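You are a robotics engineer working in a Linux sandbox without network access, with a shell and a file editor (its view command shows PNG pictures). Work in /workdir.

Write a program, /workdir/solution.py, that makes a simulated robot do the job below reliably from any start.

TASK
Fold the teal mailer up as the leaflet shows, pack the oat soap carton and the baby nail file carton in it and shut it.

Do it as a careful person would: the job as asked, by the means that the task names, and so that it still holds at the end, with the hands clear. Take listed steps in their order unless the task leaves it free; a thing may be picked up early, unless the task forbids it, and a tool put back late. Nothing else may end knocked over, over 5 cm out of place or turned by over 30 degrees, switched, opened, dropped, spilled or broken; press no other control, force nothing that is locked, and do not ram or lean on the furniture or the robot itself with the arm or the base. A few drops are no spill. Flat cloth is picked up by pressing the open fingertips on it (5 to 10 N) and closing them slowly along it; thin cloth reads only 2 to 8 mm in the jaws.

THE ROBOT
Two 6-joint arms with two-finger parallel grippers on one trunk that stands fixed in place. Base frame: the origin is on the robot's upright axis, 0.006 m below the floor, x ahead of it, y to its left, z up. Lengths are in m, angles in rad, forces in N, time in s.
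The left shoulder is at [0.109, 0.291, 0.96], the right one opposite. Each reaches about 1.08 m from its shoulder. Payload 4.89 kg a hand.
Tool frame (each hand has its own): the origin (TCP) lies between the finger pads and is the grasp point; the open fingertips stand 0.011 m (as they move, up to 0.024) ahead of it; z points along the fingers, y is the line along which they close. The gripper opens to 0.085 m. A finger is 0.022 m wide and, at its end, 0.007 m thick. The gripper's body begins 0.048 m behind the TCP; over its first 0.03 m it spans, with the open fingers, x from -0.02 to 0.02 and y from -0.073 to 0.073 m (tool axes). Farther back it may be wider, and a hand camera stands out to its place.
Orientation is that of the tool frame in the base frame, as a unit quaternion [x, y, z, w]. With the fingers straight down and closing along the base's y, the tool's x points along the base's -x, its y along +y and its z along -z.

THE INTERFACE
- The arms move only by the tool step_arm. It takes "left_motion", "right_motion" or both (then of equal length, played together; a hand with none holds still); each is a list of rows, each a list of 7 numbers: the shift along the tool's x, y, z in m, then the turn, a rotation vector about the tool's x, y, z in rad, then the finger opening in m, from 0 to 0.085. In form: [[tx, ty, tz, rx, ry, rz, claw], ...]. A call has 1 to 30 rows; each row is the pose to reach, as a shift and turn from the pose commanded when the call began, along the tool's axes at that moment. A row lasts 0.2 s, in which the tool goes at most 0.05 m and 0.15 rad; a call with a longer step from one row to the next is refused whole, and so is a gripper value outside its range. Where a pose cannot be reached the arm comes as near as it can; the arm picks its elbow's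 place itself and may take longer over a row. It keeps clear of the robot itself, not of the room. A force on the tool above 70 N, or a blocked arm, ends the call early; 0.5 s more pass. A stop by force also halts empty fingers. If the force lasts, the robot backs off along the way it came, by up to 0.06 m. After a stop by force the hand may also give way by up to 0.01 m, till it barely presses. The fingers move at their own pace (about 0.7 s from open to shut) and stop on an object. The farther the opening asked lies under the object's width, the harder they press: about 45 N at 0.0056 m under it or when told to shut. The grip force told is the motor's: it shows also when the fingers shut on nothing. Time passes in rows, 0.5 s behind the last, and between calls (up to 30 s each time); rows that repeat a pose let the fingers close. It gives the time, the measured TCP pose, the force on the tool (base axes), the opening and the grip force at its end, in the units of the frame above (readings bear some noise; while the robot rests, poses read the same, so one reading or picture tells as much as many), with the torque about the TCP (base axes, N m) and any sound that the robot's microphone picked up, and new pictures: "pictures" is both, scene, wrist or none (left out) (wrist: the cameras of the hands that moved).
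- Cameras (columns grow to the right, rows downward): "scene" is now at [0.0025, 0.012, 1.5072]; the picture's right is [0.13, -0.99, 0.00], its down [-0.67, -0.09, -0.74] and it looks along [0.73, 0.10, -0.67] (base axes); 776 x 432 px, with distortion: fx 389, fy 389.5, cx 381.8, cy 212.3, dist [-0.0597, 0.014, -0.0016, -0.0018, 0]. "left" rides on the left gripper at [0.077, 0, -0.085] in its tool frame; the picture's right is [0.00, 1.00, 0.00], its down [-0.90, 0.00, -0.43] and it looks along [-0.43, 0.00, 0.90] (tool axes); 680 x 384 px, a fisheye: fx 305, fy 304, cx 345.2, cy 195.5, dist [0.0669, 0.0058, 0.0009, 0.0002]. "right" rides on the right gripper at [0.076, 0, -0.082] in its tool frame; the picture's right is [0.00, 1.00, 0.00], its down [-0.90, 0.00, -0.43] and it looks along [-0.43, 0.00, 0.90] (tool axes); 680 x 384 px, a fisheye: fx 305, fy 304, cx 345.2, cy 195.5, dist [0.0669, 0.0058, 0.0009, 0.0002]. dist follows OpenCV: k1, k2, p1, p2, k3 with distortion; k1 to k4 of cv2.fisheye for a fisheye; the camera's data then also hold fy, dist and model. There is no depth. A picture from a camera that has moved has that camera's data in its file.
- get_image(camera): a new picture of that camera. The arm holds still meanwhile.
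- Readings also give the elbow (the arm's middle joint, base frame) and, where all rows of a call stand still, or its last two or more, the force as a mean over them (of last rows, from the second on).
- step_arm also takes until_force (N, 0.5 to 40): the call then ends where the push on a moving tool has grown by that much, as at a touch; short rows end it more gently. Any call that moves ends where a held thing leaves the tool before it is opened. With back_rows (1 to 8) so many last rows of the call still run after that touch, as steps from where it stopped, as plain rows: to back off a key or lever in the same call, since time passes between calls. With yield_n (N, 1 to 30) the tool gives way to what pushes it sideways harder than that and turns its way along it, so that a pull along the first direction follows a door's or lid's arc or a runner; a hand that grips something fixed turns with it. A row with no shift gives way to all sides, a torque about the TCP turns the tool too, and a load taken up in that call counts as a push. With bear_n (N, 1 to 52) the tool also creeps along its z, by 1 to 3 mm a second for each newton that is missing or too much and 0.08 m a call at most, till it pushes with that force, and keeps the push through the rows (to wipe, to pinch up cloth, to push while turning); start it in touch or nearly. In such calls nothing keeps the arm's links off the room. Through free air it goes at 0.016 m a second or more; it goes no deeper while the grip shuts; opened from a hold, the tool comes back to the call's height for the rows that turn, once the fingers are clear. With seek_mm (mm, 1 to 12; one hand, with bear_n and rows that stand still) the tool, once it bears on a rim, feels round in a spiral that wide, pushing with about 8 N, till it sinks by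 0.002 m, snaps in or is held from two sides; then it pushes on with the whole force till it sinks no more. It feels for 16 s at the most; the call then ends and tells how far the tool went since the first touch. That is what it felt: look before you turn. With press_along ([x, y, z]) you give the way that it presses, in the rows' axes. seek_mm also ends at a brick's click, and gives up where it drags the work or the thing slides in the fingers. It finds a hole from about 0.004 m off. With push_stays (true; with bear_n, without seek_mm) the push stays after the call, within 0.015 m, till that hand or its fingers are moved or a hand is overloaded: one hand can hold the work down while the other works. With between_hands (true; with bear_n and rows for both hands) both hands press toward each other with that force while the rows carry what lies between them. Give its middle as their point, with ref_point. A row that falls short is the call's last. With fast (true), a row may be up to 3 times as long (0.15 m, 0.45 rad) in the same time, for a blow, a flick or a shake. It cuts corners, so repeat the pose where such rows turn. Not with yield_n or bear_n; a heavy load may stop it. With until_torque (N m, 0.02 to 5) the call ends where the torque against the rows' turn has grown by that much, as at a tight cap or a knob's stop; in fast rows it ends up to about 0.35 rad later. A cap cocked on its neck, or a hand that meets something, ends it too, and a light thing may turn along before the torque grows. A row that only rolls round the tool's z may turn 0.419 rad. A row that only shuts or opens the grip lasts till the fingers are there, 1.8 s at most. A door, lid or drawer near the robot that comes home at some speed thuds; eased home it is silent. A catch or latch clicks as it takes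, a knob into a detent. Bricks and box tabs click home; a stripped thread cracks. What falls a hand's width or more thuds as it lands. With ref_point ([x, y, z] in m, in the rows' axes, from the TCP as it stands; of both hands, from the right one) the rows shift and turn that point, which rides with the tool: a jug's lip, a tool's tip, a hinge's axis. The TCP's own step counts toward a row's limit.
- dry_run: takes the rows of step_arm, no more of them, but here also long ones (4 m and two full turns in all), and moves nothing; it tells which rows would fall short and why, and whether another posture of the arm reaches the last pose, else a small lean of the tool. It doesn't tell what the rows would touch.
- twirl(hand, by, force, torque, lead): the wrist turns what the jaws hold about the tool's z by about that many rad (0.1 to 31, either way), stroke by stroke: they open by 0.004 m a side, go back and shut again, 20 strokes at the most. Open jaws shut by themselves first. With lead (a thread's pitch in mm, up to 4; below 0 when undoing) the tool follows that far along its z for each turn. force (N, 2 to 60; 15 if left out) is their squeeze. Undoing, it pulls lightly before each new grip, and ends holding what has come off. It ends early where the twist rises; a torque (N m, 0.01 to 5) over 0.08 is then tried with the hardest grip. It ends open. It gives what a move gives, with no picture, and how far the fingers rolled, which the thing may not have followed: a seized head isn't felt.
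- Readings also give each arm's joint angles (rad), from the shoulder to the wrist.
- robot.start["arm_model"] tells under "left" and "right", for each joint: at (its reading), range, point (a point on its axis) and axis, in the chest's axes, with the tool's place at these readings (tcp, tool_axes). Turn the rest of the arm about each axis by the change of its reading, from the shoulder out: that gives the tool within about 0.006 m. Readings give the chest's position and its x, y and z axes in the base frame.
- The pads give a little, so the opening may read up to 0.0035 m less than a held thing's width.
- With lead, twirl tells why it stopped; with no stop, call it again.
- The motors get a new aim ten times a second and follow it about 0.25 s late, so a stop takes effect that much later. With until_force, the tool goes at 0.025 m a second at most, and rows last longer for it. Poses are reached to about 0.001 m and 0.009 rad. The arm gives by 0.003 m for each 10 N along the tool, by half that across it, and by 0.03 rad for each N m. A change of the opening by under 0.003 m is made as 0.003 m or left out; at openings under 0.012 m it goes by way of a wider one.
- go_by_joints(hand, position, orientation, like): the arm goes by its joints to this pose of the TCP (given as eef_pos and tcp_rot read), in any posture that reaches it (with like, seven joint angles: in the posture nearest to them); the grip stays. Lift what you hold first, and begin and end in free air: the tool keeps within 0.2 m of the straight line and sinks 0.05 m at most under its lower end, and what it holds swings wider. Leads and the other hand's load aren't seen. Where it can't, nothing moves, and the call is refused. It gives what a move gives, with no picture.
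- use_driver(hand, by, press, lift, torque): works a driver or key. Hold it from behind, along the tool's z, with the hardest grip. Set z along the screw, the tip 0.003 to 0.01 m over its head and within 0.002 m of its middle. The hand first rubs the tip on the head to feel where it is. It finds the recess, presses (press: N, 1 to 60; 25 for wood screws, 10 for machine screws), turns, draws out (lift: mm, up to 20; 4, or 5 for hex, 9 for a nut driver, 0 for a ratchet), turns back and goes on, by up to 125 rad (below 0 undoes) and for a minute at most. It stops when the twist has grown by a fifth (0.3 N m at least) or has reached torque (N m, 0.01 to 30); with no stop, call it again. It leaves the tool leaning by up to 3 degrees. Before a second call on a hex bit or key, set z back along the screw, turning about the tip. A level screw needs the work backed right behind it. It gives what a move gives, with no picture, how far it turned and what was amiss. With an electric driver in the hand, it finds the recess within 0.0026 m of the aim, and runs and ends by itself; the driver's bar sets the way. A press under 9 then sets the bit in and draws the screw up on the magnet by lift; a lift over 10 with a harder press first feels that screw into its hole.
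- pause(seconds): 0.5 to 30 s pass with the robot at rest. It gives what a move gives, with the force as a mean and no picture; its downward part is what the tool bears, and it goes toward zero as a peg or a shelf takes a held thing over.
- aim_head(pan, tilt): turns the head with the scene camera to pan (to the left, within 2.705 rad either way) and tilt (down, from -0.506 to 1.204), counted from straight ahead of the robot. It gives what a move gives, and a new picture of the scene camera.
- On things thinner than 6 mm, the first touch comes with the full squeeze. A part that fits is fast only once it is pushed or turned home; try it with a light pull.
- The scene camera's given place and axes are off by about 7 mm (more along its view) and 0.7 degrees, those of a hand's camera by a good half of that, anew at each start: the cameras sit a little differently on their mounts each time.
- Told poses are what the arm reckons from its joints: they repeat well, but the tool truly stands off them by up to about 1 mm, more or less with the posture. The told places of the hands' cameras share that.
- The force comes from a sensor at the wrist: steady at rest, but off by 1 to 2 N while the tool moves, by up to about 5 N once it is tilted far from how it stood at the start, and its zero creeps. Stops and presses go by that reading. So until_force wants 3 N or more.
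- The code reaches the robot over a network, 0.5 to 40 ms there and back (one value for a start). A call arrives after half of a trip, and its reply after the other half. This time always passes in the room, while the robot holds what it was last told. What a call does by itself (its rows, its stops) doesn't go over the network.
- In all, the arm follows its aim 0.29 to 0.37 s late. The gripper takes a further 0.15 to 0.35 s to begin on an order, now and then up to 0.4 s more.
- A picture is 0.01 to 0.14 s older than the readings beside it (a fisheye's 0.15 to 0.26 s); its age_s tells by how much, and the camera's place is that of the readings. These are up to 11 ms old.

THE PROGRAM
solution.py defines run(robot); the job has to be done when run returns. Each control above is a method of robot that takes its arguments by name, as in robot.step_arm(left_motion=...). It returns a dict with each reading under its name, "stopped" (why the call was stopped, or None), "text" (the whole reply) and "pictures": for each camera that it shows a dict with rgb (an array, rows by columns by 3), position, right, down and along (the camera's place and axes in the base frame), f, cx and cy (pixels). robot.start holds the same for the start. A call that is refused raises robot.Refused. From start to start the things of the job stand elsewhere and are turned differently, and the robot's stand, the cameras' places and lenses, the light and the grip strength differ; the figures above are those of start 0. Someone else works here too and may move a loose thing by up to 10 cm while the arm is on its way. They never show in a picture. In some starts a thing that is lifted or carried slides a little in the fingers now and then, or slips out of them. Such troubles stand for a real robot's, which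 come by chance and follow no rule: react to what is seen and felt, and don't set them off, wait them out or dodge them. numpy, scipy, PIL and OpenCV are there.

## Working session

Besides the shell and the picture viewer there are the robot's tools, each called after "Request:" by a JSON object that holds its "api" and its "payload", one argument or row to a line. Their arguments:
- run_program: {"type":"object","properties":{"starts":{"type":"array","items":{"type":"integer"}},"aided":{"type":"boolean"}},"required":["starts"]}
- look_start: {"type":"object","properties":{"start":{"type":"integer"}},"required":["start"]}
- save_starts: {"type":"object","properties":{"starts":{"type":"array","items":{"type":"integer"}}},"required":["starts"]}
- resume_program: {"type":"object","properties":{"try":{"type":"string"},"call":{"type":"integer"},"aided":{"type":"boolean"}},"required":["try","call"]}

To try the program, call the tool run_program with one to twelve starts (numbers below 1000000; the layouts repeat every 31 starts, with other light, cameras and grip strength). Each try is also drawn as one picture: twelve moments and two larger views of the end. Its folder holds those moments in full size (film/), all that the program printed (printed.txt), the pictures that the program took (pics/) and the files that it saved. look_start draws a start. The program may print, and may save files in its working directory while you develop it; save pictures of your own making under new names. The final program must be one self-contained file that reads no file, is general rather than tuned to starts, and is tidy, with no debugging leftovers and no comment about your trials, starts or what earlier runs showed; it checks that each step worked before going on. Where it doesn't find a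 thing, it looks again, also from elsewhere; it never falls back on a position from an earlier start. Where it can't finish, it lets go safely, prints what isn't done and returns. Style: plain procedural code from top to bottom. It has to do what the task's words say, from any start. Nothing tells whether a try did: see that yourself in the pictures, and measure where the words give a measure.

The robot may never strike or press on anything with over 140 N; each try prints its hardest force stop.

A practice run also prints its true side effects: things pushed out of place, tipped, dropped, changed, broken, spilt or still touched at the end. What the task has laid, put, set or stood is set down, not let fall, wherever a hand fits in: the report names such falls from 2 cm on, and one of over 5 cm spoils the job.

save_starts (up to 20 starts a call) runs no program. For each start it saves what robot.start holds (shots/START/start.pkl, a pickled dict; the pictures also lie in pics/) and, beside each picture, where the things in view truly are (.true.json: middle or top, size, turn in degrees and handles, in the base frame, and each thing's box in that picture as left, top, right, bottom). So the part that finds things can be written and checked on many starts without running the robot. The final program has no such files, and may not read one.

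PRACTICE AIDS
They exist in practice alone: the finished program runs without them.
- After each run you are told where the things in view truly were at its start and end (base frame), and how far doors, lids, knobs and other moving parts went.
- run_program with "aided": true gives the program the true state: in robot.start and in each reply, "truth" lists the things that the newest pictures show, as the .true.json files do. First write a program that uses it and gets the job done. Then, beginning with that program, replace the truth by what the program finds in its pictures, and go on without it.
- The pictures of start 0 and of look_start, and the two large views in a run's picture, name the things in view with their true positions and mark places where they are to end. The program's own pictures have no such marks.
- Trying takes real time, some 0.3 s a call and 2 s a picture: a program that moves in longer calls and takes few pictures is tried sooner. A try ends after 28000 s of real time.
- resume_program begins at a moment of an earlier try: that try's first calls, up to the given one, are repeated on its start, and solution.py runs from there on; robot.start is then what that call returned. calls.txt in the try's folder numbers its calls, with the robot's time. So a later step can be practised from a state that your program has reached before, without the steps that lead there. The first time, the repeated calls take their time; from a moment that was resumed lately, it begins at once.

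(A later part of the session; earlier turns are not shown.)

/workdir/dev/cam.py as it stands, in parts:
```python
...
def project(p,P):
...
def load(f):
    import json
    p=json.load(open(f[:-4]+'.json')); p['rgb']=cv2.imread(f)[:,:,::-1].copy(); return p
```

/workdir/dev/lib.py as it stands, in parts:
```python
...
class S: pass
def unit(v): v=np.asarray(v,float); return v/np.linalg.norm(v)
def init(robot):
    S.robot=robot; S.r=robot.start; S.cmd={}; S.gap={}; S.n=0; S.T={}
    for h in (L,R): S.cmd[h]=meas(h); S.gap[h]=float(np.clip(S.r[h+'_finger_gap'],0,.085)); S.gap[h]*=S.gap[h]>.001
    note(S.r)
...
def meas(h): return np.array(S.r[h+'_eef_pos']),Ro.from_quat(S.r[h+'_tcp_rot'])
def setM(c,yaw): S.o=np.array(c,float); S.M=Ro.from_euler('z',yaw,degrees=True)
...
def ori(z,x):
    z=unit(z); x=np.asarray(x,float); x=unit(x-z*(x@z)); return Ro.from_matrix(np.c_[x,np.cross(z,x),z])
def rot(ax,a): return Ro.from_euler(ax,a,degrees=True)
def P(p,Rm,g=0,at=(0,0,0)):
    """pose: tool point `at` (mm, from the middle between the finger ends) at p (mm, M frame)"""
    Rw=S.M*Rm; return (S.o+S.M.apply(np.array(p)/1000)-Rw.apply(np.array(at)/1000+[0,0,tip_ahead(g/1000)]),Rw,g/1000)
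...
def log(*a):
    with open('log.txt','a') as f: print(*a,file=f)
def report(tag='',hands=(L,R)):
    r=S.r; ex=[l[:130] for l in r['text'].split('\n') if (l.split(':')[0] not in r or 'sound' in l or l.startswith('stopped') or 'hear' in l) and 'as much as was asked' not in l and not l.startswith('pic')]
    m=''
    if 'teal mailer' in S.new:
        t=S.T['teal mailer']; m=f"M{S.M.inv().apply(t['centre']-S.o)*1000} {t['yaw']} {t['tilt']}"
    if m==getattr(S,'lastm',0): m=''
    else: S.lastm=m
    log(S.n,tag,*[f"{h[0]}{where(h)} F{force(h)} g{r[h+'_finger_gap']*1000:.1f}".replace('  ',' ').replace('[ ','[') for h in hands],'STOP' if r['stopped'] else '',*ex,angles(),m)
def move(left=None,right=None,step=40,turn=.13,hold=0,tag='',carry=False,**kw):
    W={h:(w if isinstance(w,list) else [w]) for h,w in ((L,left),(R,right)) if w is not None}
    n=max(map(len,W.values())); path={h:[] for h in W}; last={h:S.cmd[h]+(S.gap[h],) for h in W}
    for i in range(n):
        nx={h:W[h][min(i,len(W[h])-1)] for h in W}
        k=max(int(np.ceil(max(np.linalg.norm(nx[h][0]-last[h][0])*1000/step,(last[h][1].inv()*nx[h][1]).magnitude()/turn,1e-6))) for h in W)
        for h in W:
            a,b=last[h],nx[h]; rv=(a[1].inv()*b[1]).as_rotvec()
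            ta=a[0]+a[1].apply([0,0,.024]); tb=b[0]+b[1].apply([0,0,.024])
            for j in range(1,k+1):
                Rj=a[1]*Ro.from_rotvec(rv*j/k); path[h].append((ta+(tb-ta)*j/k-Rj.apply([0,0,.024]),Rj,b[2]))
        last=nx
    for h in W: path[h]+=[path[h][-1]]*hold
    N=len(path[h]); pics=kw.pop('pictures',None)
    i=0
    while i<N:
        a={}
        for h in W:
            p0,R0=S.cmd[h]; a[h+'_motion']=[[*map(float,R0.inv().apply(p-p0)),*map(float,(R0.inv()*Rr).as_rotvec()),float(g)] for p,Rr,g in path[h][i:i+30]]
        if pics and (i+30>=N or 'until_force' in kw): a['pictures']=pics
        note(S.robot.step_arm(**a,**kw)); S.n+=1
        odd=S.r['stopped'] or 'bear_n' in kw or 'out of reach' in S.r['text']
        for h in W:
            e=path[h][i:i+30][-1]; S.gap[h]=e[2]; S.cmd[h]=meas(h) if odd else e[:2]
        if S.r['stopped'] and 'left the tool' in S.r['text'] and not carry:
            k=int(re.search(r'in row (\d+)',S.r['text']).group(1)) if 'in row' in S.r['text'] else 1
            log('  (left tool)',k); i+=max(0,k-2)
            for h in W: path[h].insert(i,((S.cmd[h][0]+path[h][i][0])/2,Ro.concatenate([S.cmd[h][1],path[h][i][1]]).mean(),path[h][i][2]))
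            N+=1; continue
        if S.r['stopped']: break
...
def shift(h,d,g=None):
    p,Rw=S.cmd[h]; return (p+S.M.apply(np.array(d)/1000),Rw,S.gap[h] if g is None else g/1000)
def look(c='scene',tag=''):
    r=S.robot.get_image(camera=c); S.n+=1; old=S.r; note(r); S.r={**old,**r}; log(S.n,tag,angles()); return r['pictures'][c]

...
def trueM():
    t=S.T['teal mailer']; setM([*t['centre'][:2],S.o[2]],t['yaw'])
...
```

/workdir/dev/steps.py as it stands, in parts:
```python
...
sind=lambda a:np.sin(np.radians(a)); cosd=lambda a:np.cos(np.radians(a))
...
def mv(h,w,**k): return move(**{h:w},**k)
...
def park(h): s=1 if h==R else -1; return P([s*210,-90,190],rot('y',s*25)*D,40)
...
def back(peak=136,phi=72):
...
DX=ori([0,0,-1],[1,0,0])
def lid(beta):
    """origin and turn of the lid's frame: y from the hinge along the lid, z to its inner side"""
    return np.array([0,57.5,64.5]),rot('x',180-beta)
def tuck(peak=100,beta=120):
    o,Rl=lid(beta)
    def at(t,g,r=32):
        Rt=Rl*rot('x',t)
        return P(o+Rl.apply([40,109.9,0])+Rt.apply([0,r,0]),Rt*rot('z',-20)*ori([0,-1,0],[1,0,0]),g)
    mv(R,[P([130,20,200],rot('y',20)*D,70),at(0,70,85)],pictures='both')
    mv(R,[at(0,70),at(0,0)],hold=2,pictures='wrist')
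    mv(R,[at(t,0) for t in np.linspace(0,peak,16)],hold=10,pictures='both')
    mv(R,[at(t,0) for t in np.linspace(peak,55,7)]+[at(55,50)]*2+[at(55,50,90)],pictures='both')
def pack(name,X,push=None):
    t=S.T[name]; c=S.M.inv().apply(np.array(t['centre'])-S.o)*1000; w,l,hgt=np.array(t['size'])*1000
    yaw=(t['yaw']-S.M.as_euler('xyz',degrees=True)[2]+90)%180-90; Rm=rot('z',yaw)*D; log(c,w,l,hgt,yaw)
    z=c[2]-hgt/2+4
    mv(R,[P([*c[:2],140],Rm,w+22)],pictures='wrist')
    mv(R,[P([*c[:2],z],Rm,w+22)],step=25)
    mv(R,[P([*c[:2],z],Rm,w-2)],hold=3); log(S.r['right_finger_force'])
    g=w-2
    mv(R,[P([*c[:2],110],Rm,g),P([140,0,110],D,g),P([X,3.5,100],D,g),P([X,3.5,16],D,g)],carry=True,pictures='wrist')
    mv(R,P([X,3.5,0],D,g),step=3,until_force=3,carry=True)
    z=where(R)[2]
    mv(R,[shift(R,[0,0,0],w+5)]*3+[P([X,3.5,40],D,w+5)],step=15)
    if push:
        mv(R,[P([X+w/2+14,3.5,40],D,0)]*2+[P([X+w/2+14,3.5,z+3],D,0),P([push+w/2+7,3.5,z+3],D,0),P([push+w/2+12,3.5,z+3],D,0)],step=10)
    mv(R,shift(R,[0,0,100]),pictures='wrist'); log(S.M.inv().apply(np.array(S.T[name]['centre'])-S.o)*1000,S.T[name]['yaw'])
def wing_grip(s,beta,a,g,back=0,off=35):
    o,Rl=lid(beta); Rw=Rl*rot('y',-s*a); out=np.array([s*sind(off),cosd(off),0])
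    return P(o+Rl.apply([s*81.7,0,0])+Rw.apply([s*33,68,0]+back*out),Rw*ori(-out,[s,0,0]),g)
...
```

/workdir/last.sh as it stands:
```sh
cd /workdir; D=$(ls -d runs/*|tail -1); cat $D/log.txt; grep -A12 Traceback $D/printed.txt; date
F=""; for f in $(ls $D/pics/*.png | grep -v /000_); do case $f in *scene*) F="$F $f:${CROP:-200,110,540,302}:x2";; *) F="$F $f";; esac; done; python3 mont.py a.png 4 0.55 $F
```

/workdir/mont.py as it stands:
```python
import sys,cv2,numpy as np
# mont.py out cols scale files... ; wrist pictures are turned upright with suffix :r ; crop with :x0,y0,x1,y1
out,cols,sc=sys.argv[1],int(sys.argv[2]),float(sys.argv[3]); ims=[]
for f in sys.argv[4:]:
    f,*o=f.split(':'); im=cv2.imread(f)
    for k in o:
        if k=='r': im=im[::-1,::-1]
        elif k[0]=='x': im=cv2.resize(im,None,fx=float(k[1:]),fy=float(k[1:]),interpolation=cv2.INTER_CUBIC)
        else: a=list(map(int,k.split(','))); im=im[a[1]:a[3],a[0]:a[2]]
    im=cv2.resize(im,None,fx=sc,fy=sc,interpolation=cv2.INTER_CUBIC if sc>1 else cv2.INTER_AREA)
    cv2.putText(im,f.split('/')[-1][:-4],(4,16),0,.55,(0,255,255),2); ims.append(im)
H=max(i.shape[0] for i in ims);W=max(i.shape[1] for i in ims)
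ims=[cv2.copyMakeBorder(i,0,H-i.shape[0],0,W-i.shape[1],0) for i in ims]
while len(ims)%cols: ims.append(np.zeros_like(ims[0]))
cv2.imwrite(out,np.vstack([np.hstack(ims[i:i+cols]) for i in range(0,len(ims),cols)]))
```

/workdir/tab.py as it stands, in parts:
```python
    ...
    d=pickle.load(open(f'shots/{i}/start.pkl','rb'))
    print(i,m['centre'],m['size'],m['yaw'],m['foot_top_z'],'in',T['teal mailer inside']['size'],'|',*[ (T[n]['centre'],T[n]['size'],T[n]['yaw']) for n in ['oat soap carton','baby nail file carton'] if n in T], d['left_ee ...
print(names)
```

View /workdir/a.png

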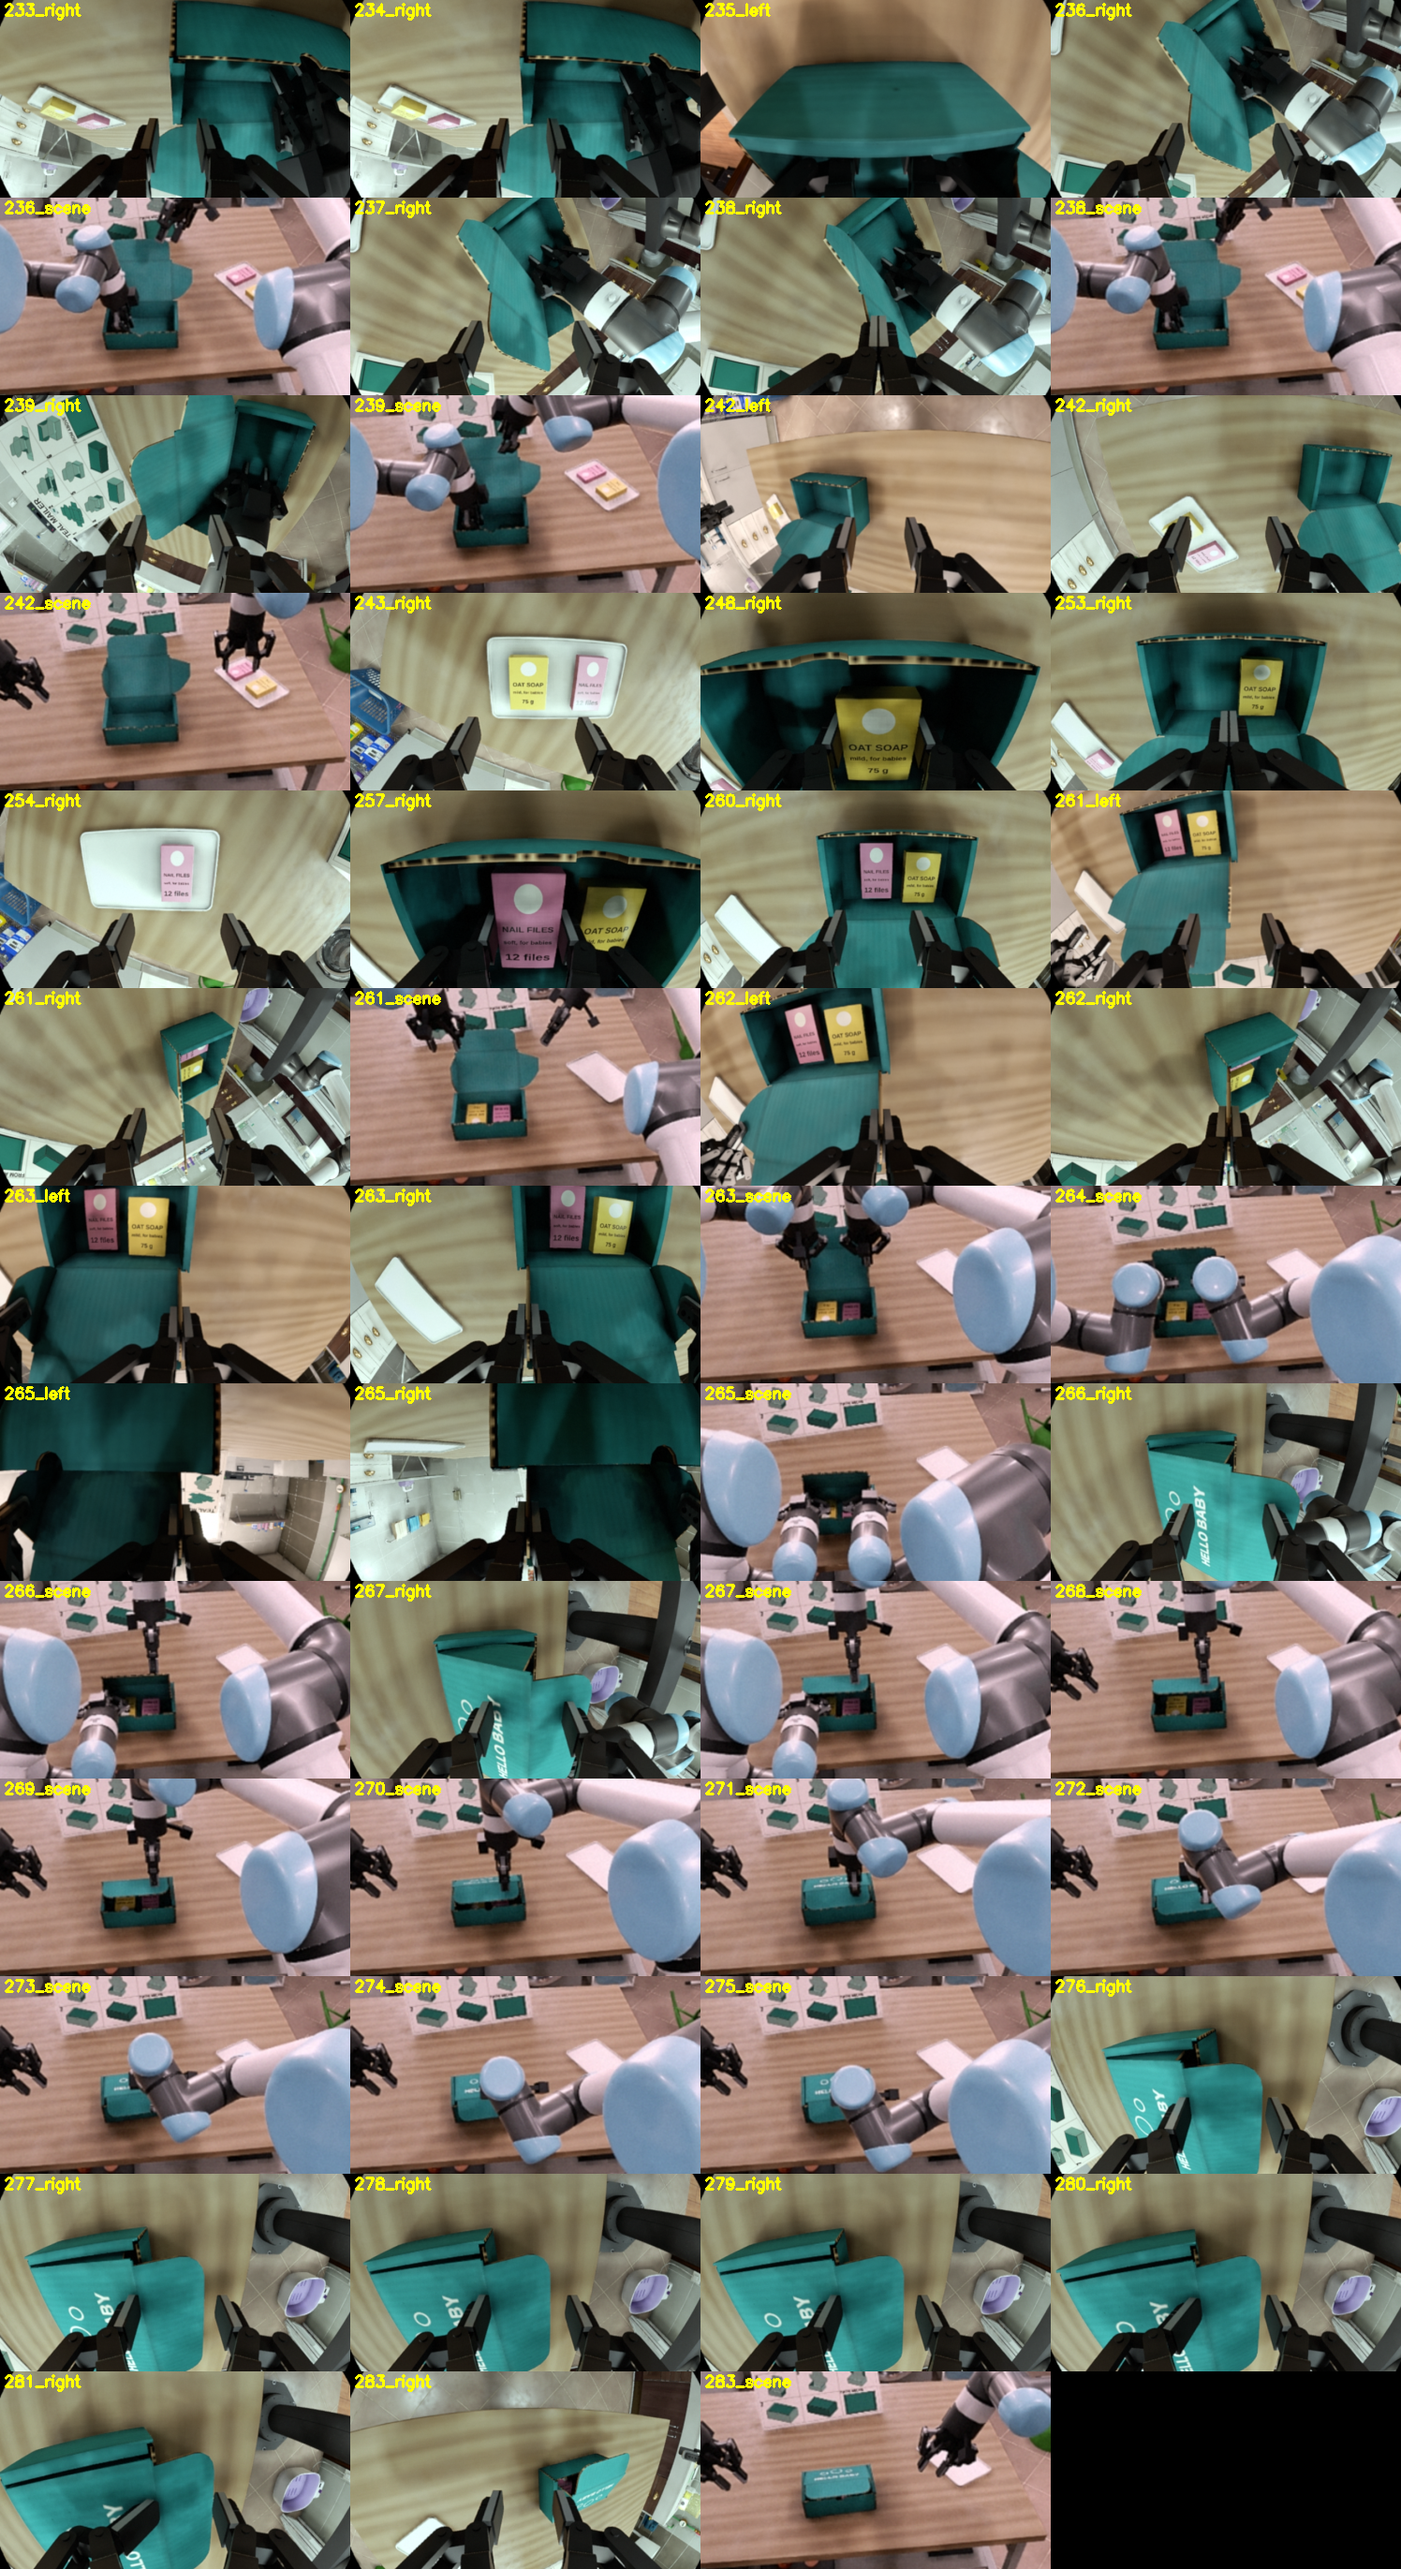

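```bash
cd /workdir
tail -52 runs/032_start17/calls.txt | head -12 | cut -c1-400
python3 - <<'EOF'
s=open('/workdir/dev/steps.py').read()
a=s.index('def tuck('); b=s.index('def pack(')
s=s[:a]+s[b:]
s=s[:s.index('def wing_grip')]+'''def wing_grip(s,beta,a,g,back=0,off=38):
    o,Rl=lid(beta); Rw=Rl*rot('y',-s*a); out=np.array([s*sind(off),cosd(off),0])
    return P(o+Rl.apply([s*81.7,0,0])+Rw.apply([s*30,62,0]+back*out),Rw*ori(-out,[s,0,0]),g)
def corner(beta,t,X=0,a=32,b=36,off=0,more=0,lean=20):
    o,Rl=lid(beta); Rt=Rl*rot('x',t); c=o+Rl.apply([X,109.9,0])
    A=c+Rl.apply([0,-a,-1.5]); B=c+Rt.apply([0,b,-1.5]); u=unit(B-A); B=B+more*u
    z=np.cross([1,0,0],u)
    return P((A+B)/2-off*z,ori(z*cosd(lean)-[sind(lean),0,0],[1,0,0]),np.linalg.norm(A-B),(11,0,0))
def tuck(a0,peak=125,beta=88):
    mv(L,wing_grip(-1,120,a0,50,70,75))
    mv(L,[wing_grip(-1,120,a0,50,0,75),wing_grip(-1,120,a0,0,0,75)],hold=2,step=20)
    mv(L,[wing_grip(-1,b,t,0,0,75) for b,t in zip(np.linspace(120,beta,8),np.linspace(a0,94,8))])
    o,Rl=lid(beta); Rm=rot('y',15)*D
    def on(t,off=0): return P(o+Rl.apply([-50,109.9,0])+(Rl*rot('x',t)).apply([0,42,-1.5-off]),Rm,0,(11*np.clip(cosd(t+90-beta)*3,-1,1),-7,0))
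    mv(R,[P([120,60,270],Rm,0),P([-45,90,260],Rm,0),on(0,12)],pictures='scene')
    for a,b in ((0,30),(40,70),(80,peak)): mv(R,[on(t) for t in np.linspace(a,b,5)],hold=15*(b==peak)); report('',[L])
    look()
    mv(R,[on(t) for t in np.linspace(peak,60,6)]+[on(60,30),P([120,60,260],Rm,50)])
def wings(beta=88):
    mv(L,[wing_grip(-1,b,94,0,0,75) for b in np.linspace(beta,105,4)]); beta=105
    mv(R,wing_grip(1,beta,0,50,70))
    mv(R,[wing_grip(1,beta,0,50),wing_grip(1,beta,0,0)],hold=2,step=20)
    mv(L,[wing_grip(-1,beta,94,14,0,75)]*2+[wing_grip(-1,beta,94,14),wing_grip(-1,beta,94,0)],hold=2)
    mv(R,[wing_grip(1,beta,t,0) for t in np.linspace(0,94,14)])
    move(*[[wing_grip(s,b,94,0) for b in np.linspace(beta,54,14)] for s in (-1,1)],pictures='scene')
def close(t0=70):
    mv(R,[wing_grip(1,54,94,20)]*2+[wing_grip(1,54,94,20,70),P([170,-60,200],rot('y',25)*D,50),corner(54,t0,X=60,off=50),corner(54,t0,X=20,off=25)])
    mv(R,corner(54,t0,20),step=8,pictures='wrist')
    B=rot('z',-20)*rot('y',-50)*D
    mv(L,[wing_grip(-1,54,94,20)]*2+[wing_grip(-1,54,94,20,70),P([-170,-40,150],rot('y',-25)*D,0),P([-130,110,100],B,0),P([15,85,35],B,0,(11,-7,0))])
    mv(L,P([15,59.5,35],B,0,(11,-7,0)),step=8,pictures='scene')
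    for w in ((52,80),(49,92),(44,105),(37,118),(29,118),(22,116)):
        mv(R,corner(*w,20),step=5,hold=1); report('',[L])
    mv(R,[corner(22,116,20,more=30)]*3,pictures='wrist')
    o=lambda b:lid(b)[0]+lid(b)[1].apply([20,77.9,-1.5])
    for b,k in ((16,10),(10,-3),(4,-6),(0,-6),(-3,-6),(-6,-6),(-9,-6)):
        mv(R,P(o(b),rot('x',k)*rot('y',20)*DX,60,(11,-30,0)),step=4,hold=1)
    mv(R,[shift(R,[0,0,0])]*20)
    mv(R,[shift(R,[0,0,60]),park(R)],pictures='both')
    mv(L,[shift(L,[0,20,0]),P([-130,110,130],B,0),park(L)],pictures='both')
'''
open('/workdir/dev/steps.py','w').write(s)
s=open('/workdir/dev/lib.py').read()
s=s.replace("        odd=S.r['stopped']","        for h in W:\n            if not S.r['stopped'] and np.linalg.norm(meas(h)[0]-path[h][i:i+30][-1][0])>.004+.0006*np.linalg.norm(S.r[h+'_force']): log('OFF',repr([l for l in S.r['text'].split('\\n') if len(l)>75]))\n        odd=S.r['stopped']")
open('/workdir/dev/lib.py','w').write(s)
EOF
cat > solution.py <<'EOF'
import sys; sys.path.insert(0,'/workdir/dev')
from steps import *
def run(robot):
    init(robot)
    setM([0.696,0.079,0.745],-92); look('right'); look('left'); trueM()
    mv(R,P([150,-20,240],rot('y',15)*D,0))
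    tuck(S.T['teal mailer left lid wing']['now']); wings(); close()
EOF
```

```text
183 355.1 s step_arm
184 356.6 s step_arm
185 359.2 s step_arm
186 359.2 s get_image
187 359.2 s get_image
188 362.9 s step_arm
189 363.7 s step_arm
190 365.2 s step_arm
191 371.9 s step_arm
192 372.9 s step_arm
193 374.1 s step_arm
194 379.9 s step_arm
```

Request:
{"api": "resume_program", "payload": {
  "try": "032_start17",
  "call": 211,
  "aided": true
}}

```text
start 17: the program ran to its end; ended at 507 s after 40 calls; force stops 0; side effects: none; picture: runs/033_start17/film.png
truly, at the start (base frame, m): teal mailer middle [0.696, 0.079, 0.747], turned -92.0 degrees; oat soap carton middle [0.836, -0.267, 0.759], turned 30.0 degrees; teal mailer inside top [0.7, 0.079, 0.748], turned -92.0 degrees; baby nail file carton middle [0.916, -0.221, 0.758], turned 30.0 degrees; teal mailer left inner wall middle [0.702, 0.273, 0.747], turned to -0.0 degrees (shut 90.0, open 0.0); teal mailer left wall top middle [0.701, 0.238, 0.747], turned to -0.0 degrees (shut 90.0, open 0.0); teal mailer left outer wall middle [0.7, 0.204, 0.747], turned to 0.0 degrees (shut 90.0, open 0.0); teal mailer left front ear middle [0.613, 0.196, 0.747], turned to -0.0 degrees (shut 90.0, open 0.0); teal mailer left back ear middle [0.786, 0.191, 0.747], turned to 0.0 degrees (shut 90.0, open 0.0); teal mailer front wall middle [0.608, 0.081, 0.747], turned to -0.0 degrees (shut 90.0, open 0.0); teal mailer right inner wall middle [0.69, -0.115, 0.747], turned to -0.0 degrees (shut 90.0, open 0.0); teal mailer right front ear middle [0.606, -0.034, 0.747], turned to -0.0 degrees (shut 90.0, open 0.0); teal mailer left lid wing middle [0.874, 0.178, 0.747], turned to 0.0 degrees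 (shut 90.0, open 0.0); teal mailer back wall middle [0.784, 0.076, 0.747], turned to -0.0 degrees (shut 90.0, open 0.0); teal mailer right wall top middle [0.691, -0.081, 0.747], turned to -0.0 degrees (shut 90.0, open 0.0); teal mailer right outer wall middle [0.692, -0.046, 0.747], turned to 0.0 degrees (shut 90.0, open 0.0)
truly, at the end (base frame, m): teal mailer right wall top middle [0.694, -0.006, 0.81], turned to 84.8 degrees (shut 90.0, open 0.0); teal mailer left wall top middle [0.692, 0.175, 0.81], turned to 91.4 degrees (shut 90.0, open 0.0); teal mailer right outer wall middle [0.694, -0.009, 0.779], turned to 89.6 degrees (shut 90.0, open 0.0); teal mailer left outer wall middle [0.692, 0.178, 0.779], turned to 89.6 degrees (shut 90.0, open 0.0); teal mailer right inner wall middle [0.694, -0.002, 0.78], turned to 94.5 degrees (shut 90.0, open 0.0); teal mailer left lid wing middle [0.693, 0.167, 0.784], turned to 89.0 degrees (shut 90.0, open 0.0); teal mailer left inner wall middle [0.692, 0.171, 0.779], turned to 88.0 degrees (shut 90.0, open 0.0); teal mailer lid middle [0.693, 0.084, 0.808], turned to 91.2 degrees (shut 90.0, open 0.0); teal mailer front wall middle [0.636, 0.084, 0.778], turned to 89.2 degrees (shut 90.0, open 0.0); gift tray middle [0.878, -0.248, 0.75], turned 31.0 degrees
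truly, parts that move: teal mailer left inner wall turns from 90 (shut) to 0 (open) degrees: -0 at the start, -0 to 88 on the way, 88 at the end; teal mailer left wall top turns from 90 (shut) to 0 (open) degrees: -0 at the start, -0 to 91.6 on the way, 91.4 at the end; teal mailer left outer wall turns from 90 (shut) to 0 (open) degrees: 0 at the start, 0 to 89.6 on the way, 89.6 at the end; teal mailer left front ear turns from 90 (shut) to 0 (open) degrees: -0 at the start, -0 to 89.5 on the way, 89.5 at the end; teal mailer left back ear turns from 90 (shut) to 0 (open) degrees: 0 at the start, 0 to 0 on the way, 0 at the end; teal mailer front wall turns from 90 (shut) to 0 (open) degrees: -0 at the start, -0 to 89.5 on the way, 89.2 at the end; teal mailer right inner wall turns from 90 (shut) to 0 (open) degrees: -0 at the start, -0 to 94.5 on the way, 94.5 at the end; teal mailer right front ear turns from 90 (shut) to 0 (open) degrees: -0 at the start, -0 to 89.5 on the way, 89.5 at the end
```

```bash
cd /workdir && sh last.sh | cut -c1-400
```

```text
1  bw=90 fw=89 liw=88 llw=82 lwt=92 l=-28 rfe=90 riw=94 rlw=-1 row=90 rwt=85
2  
3  r[150. -20.1 239.7] F[-0.2 1.3 0.2] g0.0  lfe=90 low=90 M[0. 0. 2.] -88.0 0
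4  l[-96.5 13.7 182.5] F[0.2 1.8 -2.5] g50.3   
5  l[-85.6 62.7 132.6] F[-0.1 1.8 -2.5] g3.1   M[0. 1. 2.] -88.0 0
6  l[-80.2 25.1 125. ] F[1.3 3.9 -3.5] g2.7  llw=93 l=3 M[1.1 3.  2. ] -87.0 0
OFF ['right hand out of reach, approached as far as the arm can: row 8 (row 8: joint 3 at its end (1 is at the shoulder); short by 0.012 m and 0.0 rad)']
7  r[-33.8 86.8 259.6] F[0. 1. 0.9] g0.0   
8  r[-56.3 45.3 215.1] F[-1.1 6.3 4.3] g0.0  tf=15 M[0.1 2.  2. ] -87.0 0
8  l[-80.2 24.4 124.2] F[0.7 0.1 -3.8] g2.7   
9  r[-56.8 24.5 193.5] F[0.1 2.7 5. ] g0.0  tf=60 
9  l[-80.4 25. 124.4] F[0.5 1.8 -3.7] g2.7   
10  r[-56.7  8.1 154.4] F[-0.  0.6 4. ] g0.0  tf=124 
10  l[-80.4 25.3 124.5] F[0.8 3.3 -3.5] g2.7   
11  
12  r[120.6 59.5 260.3] F[0.3 1.5 0.6] g49.9  tf=70 M[0.1 3.  2. ] -87.0 0
13  l[-79.9 45. 131.4] F[0.7 2.8 -3. ] g3.1  l=-13 M[1.1 3.  2. ] -87.0 0
14  r[155.1 87.7 177.9] F[-0.3 3.  0.5] g49.9   M[0.1 3.  2. ] -87.0 0
15  r[111.2 74.2 124.5] F[-0.7 2.  0.9] g3.1  rlw=1 M[1.1 3.  2. ] -87.0 0
16  l[-79.7 44.6 131.4] F[-1.  1.2 -1.2] g3.1  l=-16 M[1. 1. 2.] -87.0 0
17  r[79.9 44.7 132.1] F[1.7 0. -0.5] g2.7  llw=94 rlw=94 M[0. 1. 2.] -88.0 0
18  l[-80.2 -3.  96.7] F[0.  3.4 -3.4] g2.7 r[79.7 -3.1 98.2] F[0.8 3. 3.8] g2.7  l=34 M[-1.  1.  2.] -88.0 0
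19  r[10.4 -6.1 164.4] F[-0.4 1.1 0. ] g58.1  rlw=87 M[-1.  0.  2.] -88.0 0
20  r[9.7 -13.1 140.9] F[0.9 1.8 1. ] g58.1  tf=72 
21  l[13.9 97.1 28.8] F[0.  0.5 -0.6] g0.0  l=33 tf=74 M[0. 0. 2.] -88.0 0
22  l[14.3 71.2 29.1] F[-0.4 0.6 -0.3] g0.0  llw=86 
23  r[9.8 -14.9 135.5] F[-0.5 1.8 1.8] g55.4  l=34 tf=87 M[-0.1 -3.   2. ] -88.0 0
23  l[14.3 71.2 29.1] F[-0.6 0.6 -0.5] g0.0   
24  r[10.3 -17.6 129. ] F[1. 1.5 2.3] g49.1  l=38 tf=98 
24  l[14.4 71.2 29. ] F[-0.7 0.6 -0.4] g0.0   
25  r[9.7 -20.2 119.1] F[0.1 1.2 4. ] g44.5  llw=88 l=43 rlw=88 tf=111 M[-0.1 -4.   2. ] -88.0 0
25  l[14.3 71.1 29.1] F[-0.8 0.5 -0.5] g0.0   
26  r[9.9 -23.1 108.8] F[-0.7 1.4 4.6] g37.8  l=50 tf=120 M[-0.1 -2.   2. ] -88.0 0
26  l[14.3 71.1 29.1] F[-0.6 0.6 -0.4] g0.0   
27  r[9.9 -28.2 97.3] F[0.6 1.4 5. ] g38.2  l=58 M[-0. -1.  2.] -88.0 0
27  l[14.3 71.1 29.1] F[-0.6 0.7 -0.5] g0.0   
28  r[9.8 -31.3 87. ] F[1. 2.6 5.5] g38.6  l=65 tf=118 
28  l[14.3 71.2 29.1] F[-0.6 0.7 -0.2] g0.0   
29  r[9.9 -42.4 79.4] F[-0.6 5.4 10. ] g71.4  fw=88 tf=106 M[ 0.9 -2.   8. ] -88.0 6
  (left tool) 5
31  r[9.3 -46.8 87.1] F[-0.1 1.6 3.5] g60.5  l=69 tf=103 M[  0.6 -12.    2. ] -89.0 0
32  r[9.4 -48.6 85.7] F[0.1 1.2 3.7] g60.5  l=76 tf=100 
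33  r[9.6 -49.4 79.6] F[-1.2 0.7 3.4] g60.1  fw=89 llw=89 l=84 rlw=89 tf=95 
34  r[9.6 -49.4 74.4] F[-0.8 1.1 4.1] g60.5  l=89 tf=91 
35  r[9.4 -48.9 70.9] F[-1.3 1.8 6.9] g60.5  l=91 tf=88 
36  r[9.4 -47.2 69.7] F[-3.5 3.6 11.4] g61.2   
37  r[8.8 -45.7 68.7] F[-2.8 6.5 14.5] g61.6   
38  r[8.8 -45.6 68.6] F[-2.6 6.8 14.4] g61.6   
39  r[210.5 -89.8 189.6] F[0.1 2.2 0.5] g40.6   M[  1.5 -13.1   2. ] -90.0 0
40  l[-208.2 -89.7 190.6] F[-0.2 0.1 -0.5] g40.2   
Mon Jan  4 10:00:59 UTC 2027
```

```bash
cd /workdir
ls runs/033_start17/pics | tail -5; python3 mont.py a.png 2 1 $(ls runs/033_start17/pics/*_left.png | tail -1) $(ls runs/033_start17/pics/*_scene.png | tail -1):200,110,540,302:x2
```

```text
304_scene.png
305_left.json
305_left.png
305_scene.json
305_scene.png
```

View /workdir/a.png

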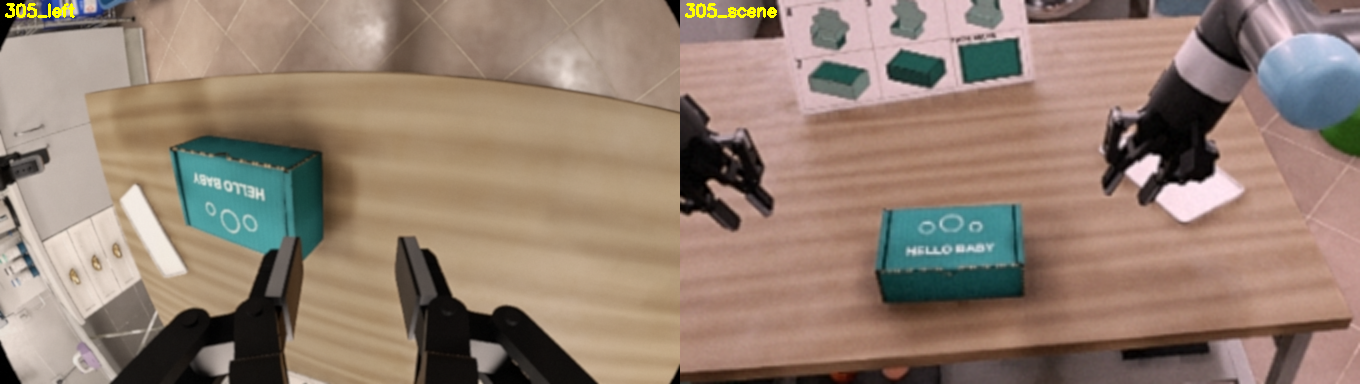

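Request:
{"api": "save_starts", "payload": {
  "starts": [110,141,124,155,1007,2018,50030,777777]
}}

```text
shots/110: start.pkl, pics/000_scene.true.json, pics/000_right.true.json, pics/000_left.true.json
shots/141: start.pkl, pics/000_scene.true.json, pics/000_right.true.json, pics/000_left.true.json
shots/124: start.pkl, pics/000_scene.true.json, pics/000_right.true.json, pics/000_left.true.json
shots/155: start.pkl, pics/000_scene.true.json, pics/000_right.true.json, pics/000_left.true.json
shots/1007: start.pkl, pics/000_scene.true.json, pics/000_right.true.json, pics/000_left.true.json
shots/2018: start.pkl, pics/000_scene.true.json, pics/000_right.true.json, pics/000_left.true.json
shots/50030: start.pkl, pics/000_scene.true.json, pics/000_right.true.json, pics/000_left.true.json
shots/777777: start.pkl, pics/000_scene.true.json, pics/000_right.true.json, pics/000_left.true.json
```

```bash
cd /workdir && cat > top.py <<'EOF'
import sys,json,pickle,cv2,numpy as np
sys.path.insert(0,'dev'); from cam import *
tiles=[]
for s in map(int,sys.argv[1:]):
    p=pickle.load(open(f'shots/{s}/start.pkl','rb'))['pictures']['scene']; T={}
    for c in ('scene','left','right'): T.update({t['name']:t for t in json.load(open(f'shots/{s}/pics/000_{c}.true.json'))['things']})
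    m=T['teal mailer']; z=m['foot_top_z'][0]
    x,y=np.meshgrid(np.arange(1.4,.3,-.008),np.arange(.9,-.9,-.008),indexing='ij')
    uv=project(p,np.stack([x,y,x*0+z],-1)).astype(np.float32)
    im=cv2.remap(np.ascontiguousarray(p['rgb'][:,:,::-1]),uv[...,0],uv[...,1],cv2.INTER_AREA)
    cv2.putText(im,str(s),(3,14),0,.5,(0,255,255),2); cv2.drawMarker(im,(112,88),(0,0,255),0,8); tiles.append(im)
    if s>30: print(s,s%31,m['centre'],m['yaw'],m['size'],[T[n]['size'] for n in T if 'carton' in n])
while len(tiles)%7: tiles.append(im*0)
cv2.imwrite('a.png',np.vstack([np.hstack(tiles[i:i+7]) for i in range(0,len(tiles),7)]))
EOF
python3 top.py $(seq 0 30) 110 141 124 155 1007 2018 50030 777777
```

```text
110 17 [0.696, 0.079, 0.747] -92.0 [0.186, 0.113, 0.003] [[0.053, 0.08, 0.02], [0.046, 0.086, 0.017]]
141 17 [0.696, 0.079, 0.747] -92.0 [0.186, 0.113, 0.003] [[0.053, 0.08, 0.02], [0.046, 0.086, 0.017]]
124 0 [0.777, 0.3, 0.748] -110.0 [0.186, 0.113, 0.003] [[0.047, 0.071, 0.021], [0.044, 0.082, 0.019]]
155 0 [0.777, 0.3, 0.748] -110.0 [0.186, 0.113, 0.003] [[0.047, 0.071, 0.021], [0.044, 0.082, 0.019]]
1007 15 [0.642, 0.232, 0.748] -120.0 [0.186, 0.113, 0.003] [[0.052, 0.078, 0.02], [0.043, 0.082, 0.018]]
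2018 3 [0.747, 0.231, 0.733] -110.0 [0.186, 0.113, 0.003] [[0.048, 0.072, 0.02], [0.046, 0.086, 0.019]]
50030 27 [0.792, 0.249, 0.749] -49.0 [0.186, 0.113, 0.003] [[0.047, 0.07, 0.022], [0.045, 0.084, 0.019]]
777777 18 [0.695, 0.365, 0.736] -64.0 [0.186, 0.113, 0.003] [[0.052, 0.078, 0.02], [0.045, 0.084, 0.019]]
```

View /workdir/a.png

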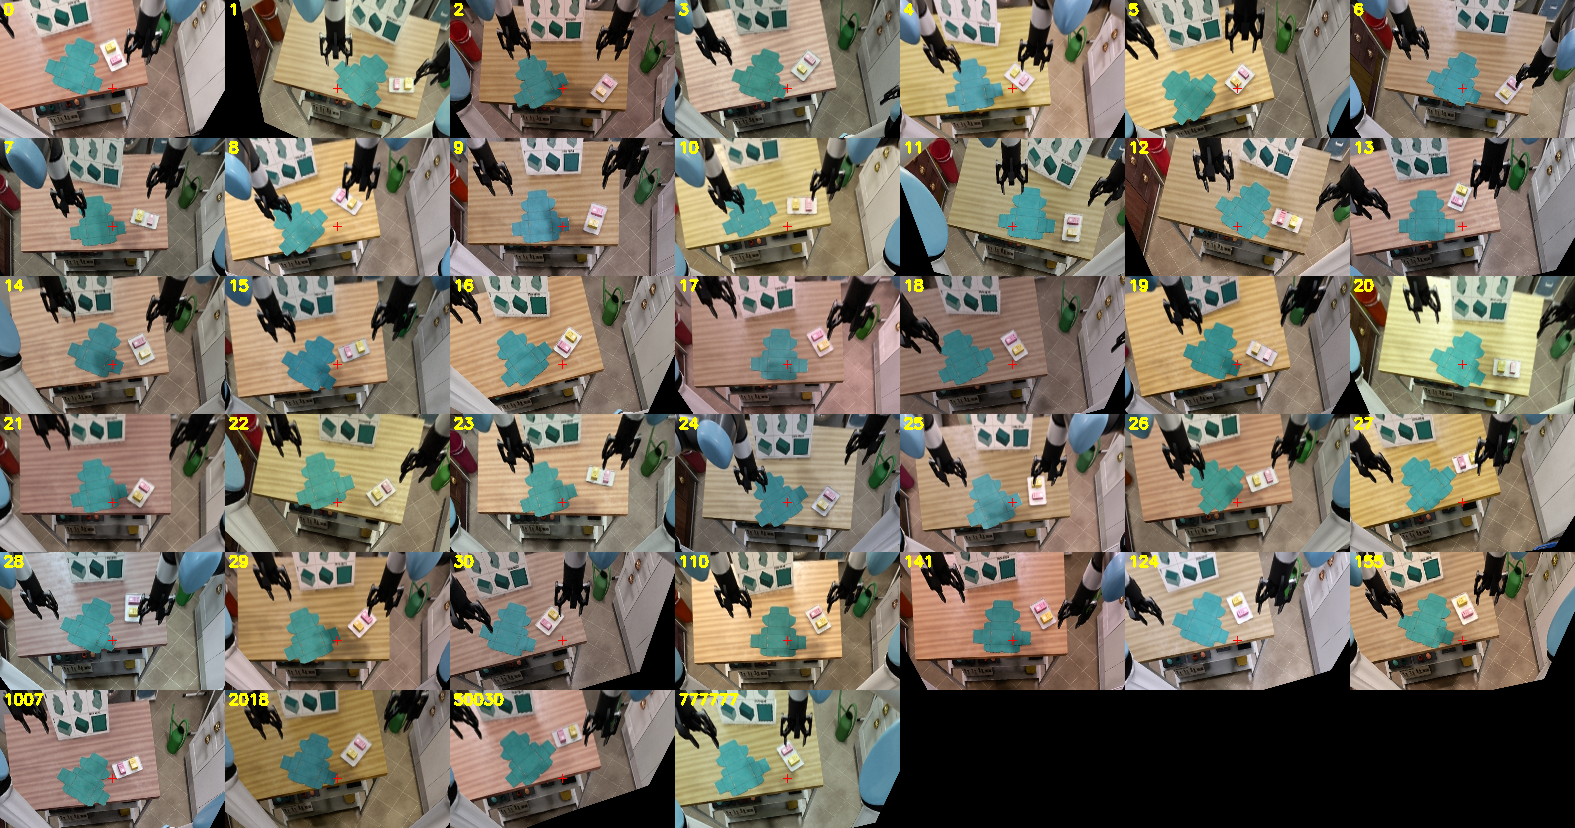

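```bash
cd /workdir && cat > top2.py <<'EOF'
import sys,json,pickle,cv2,numpy as np,os
sys.path.insert(0,'dev'); from cam import *
tiles=[]
for s in sorted(map(int,os.listdir('shots'))):
    p=pickle.load(open(f'shots/{s}/start.pkl','rb'))['pictures']['scene']; T={}
    for c in ('scene','left','right'): T.update({t['name']:t for t in json.load(open(f'shots/{s}/pics/000_{c}.true.json'))['things']})
    m=T['teal mailer']; z=m['foot_top_z'][0]; c=np.mean([T[n]['centre'] for n in T if 'carton' in n],0)
    x,y=np.meshgrid(c[0]-np.arange(-50,50)*.0032,c[1]-np.arange(-50,50)*.0032,indexing='ij')
    uv=project(p,np.stack([x,y,x*0+z],-1)).astype(np.float32)
    im=cv2.remap(np.ascontiguousarray(p['rgb'][:,:,::-1]),uv[...,0],uv[...,1],cv2.INTER_LINEAR)
    l=np.log(im+8.); f=l[...,0]-(l[...,1]+l[...,2])/2; f=np.clip(128+(f-np.median(f))*400,0,255).astype(np.uint8)
    cv2.putText(im,str(s),(3,10),0,.35,(0,0,0),1); tiles.append(np.hstack([im,cv2.cvtColor(f,8)]))
while len(tiles)%8: tiles.append(tiles[0]*0)
cv2.imwrite('a.png',np.vstack([np.hstack(tiles[i:i+8]) for i in range(0,len(tiles),8)]))
EOF
python3 top2.py; python3 -c "
import pickle
s=pickle.load(open('/workdir/shots/17/start.pkl','rb'))
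print([k for k in s]); print({k:v for k,v in s['pictures']['left'].items() if k!='rgb'}); print(s['arm_model']['left'])"
```

```text
['stopped', 'text', 'time_s', 'left_eef_pos', 'left_tcp_rot', 'left_force', 'left_torque', 'left_finger_gap', 'left_finger_force', 'left_joint angles', 'left_elbow', 'right_eef_pos', 'right_tcp_rot', 'right_force', 'right_torque', 'right_finger_gap', 'right_finger_force', 'right_joint angles', 'right_elbow', 'chest position', 'chest axes', 'head pan, tilt', 'pictures', 'arm_model']
{'position': array([0.5765, 0.3009, 1.1412]), 'right': array([-3.1e-03,  1.0e+00, -2.0e-04]), 'down': array([0.9035, 0.0029, 0.4285]), 'along': array([ 0.4285,  0.0011, -0.9036]), 'f': 305.0, 'cx': 345.2, 'cy': 195.5, 'fy': 304.0, 'dist': array([0.0669, 0.0058, 0.0009, 0.0002]), 'model': 'fisheye', 'age_s': 0.201}
{'at': [-0.02653, 0.24853, 0.0, 1.50709, 1.75388, 1.56957, -0.02391], 'range': [[-2.96706, 2.96706], [-1.65806, 1.95477], [0.0, 0.0], [0.03491, 2.86234], [-1.15192, 4.76475], [-2.96706, 2.96706], [-3.05433, 3.05433]], 'point': [[0.06, 0.42, 0.0], [0.0637, 0.282, 0.0], [0.0637, 0.282, 0.0], [0.1647, 0.4158, 0.4119], [0.5499, 0.426, 0.3399], [0.5533, 0.299, 0.3399], [0.6531, 0.3015, 0.2397]], 'axis': [[0.0, 0.0, -1.0], [-0.0265, 0.9996, 0.0], [0.0, 0.0, 0.0], [-0.0265, 0.9996, 0.0], [0.0265, -0.9996, 0.0], [0.9996, 0.0265, -0.0018], [0.0018, 0.0013, 1.0]], 'slides': [False, False, False, False, False, False, False], 'tcp': [0.6528, 0.3013, 0.0977], 'tool_axes': [[-1.0, -0.0026, 0.0018], [-0.0026, 1.0, -0.0013], [-0.0018, -0.0013, -1.0]]}
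```

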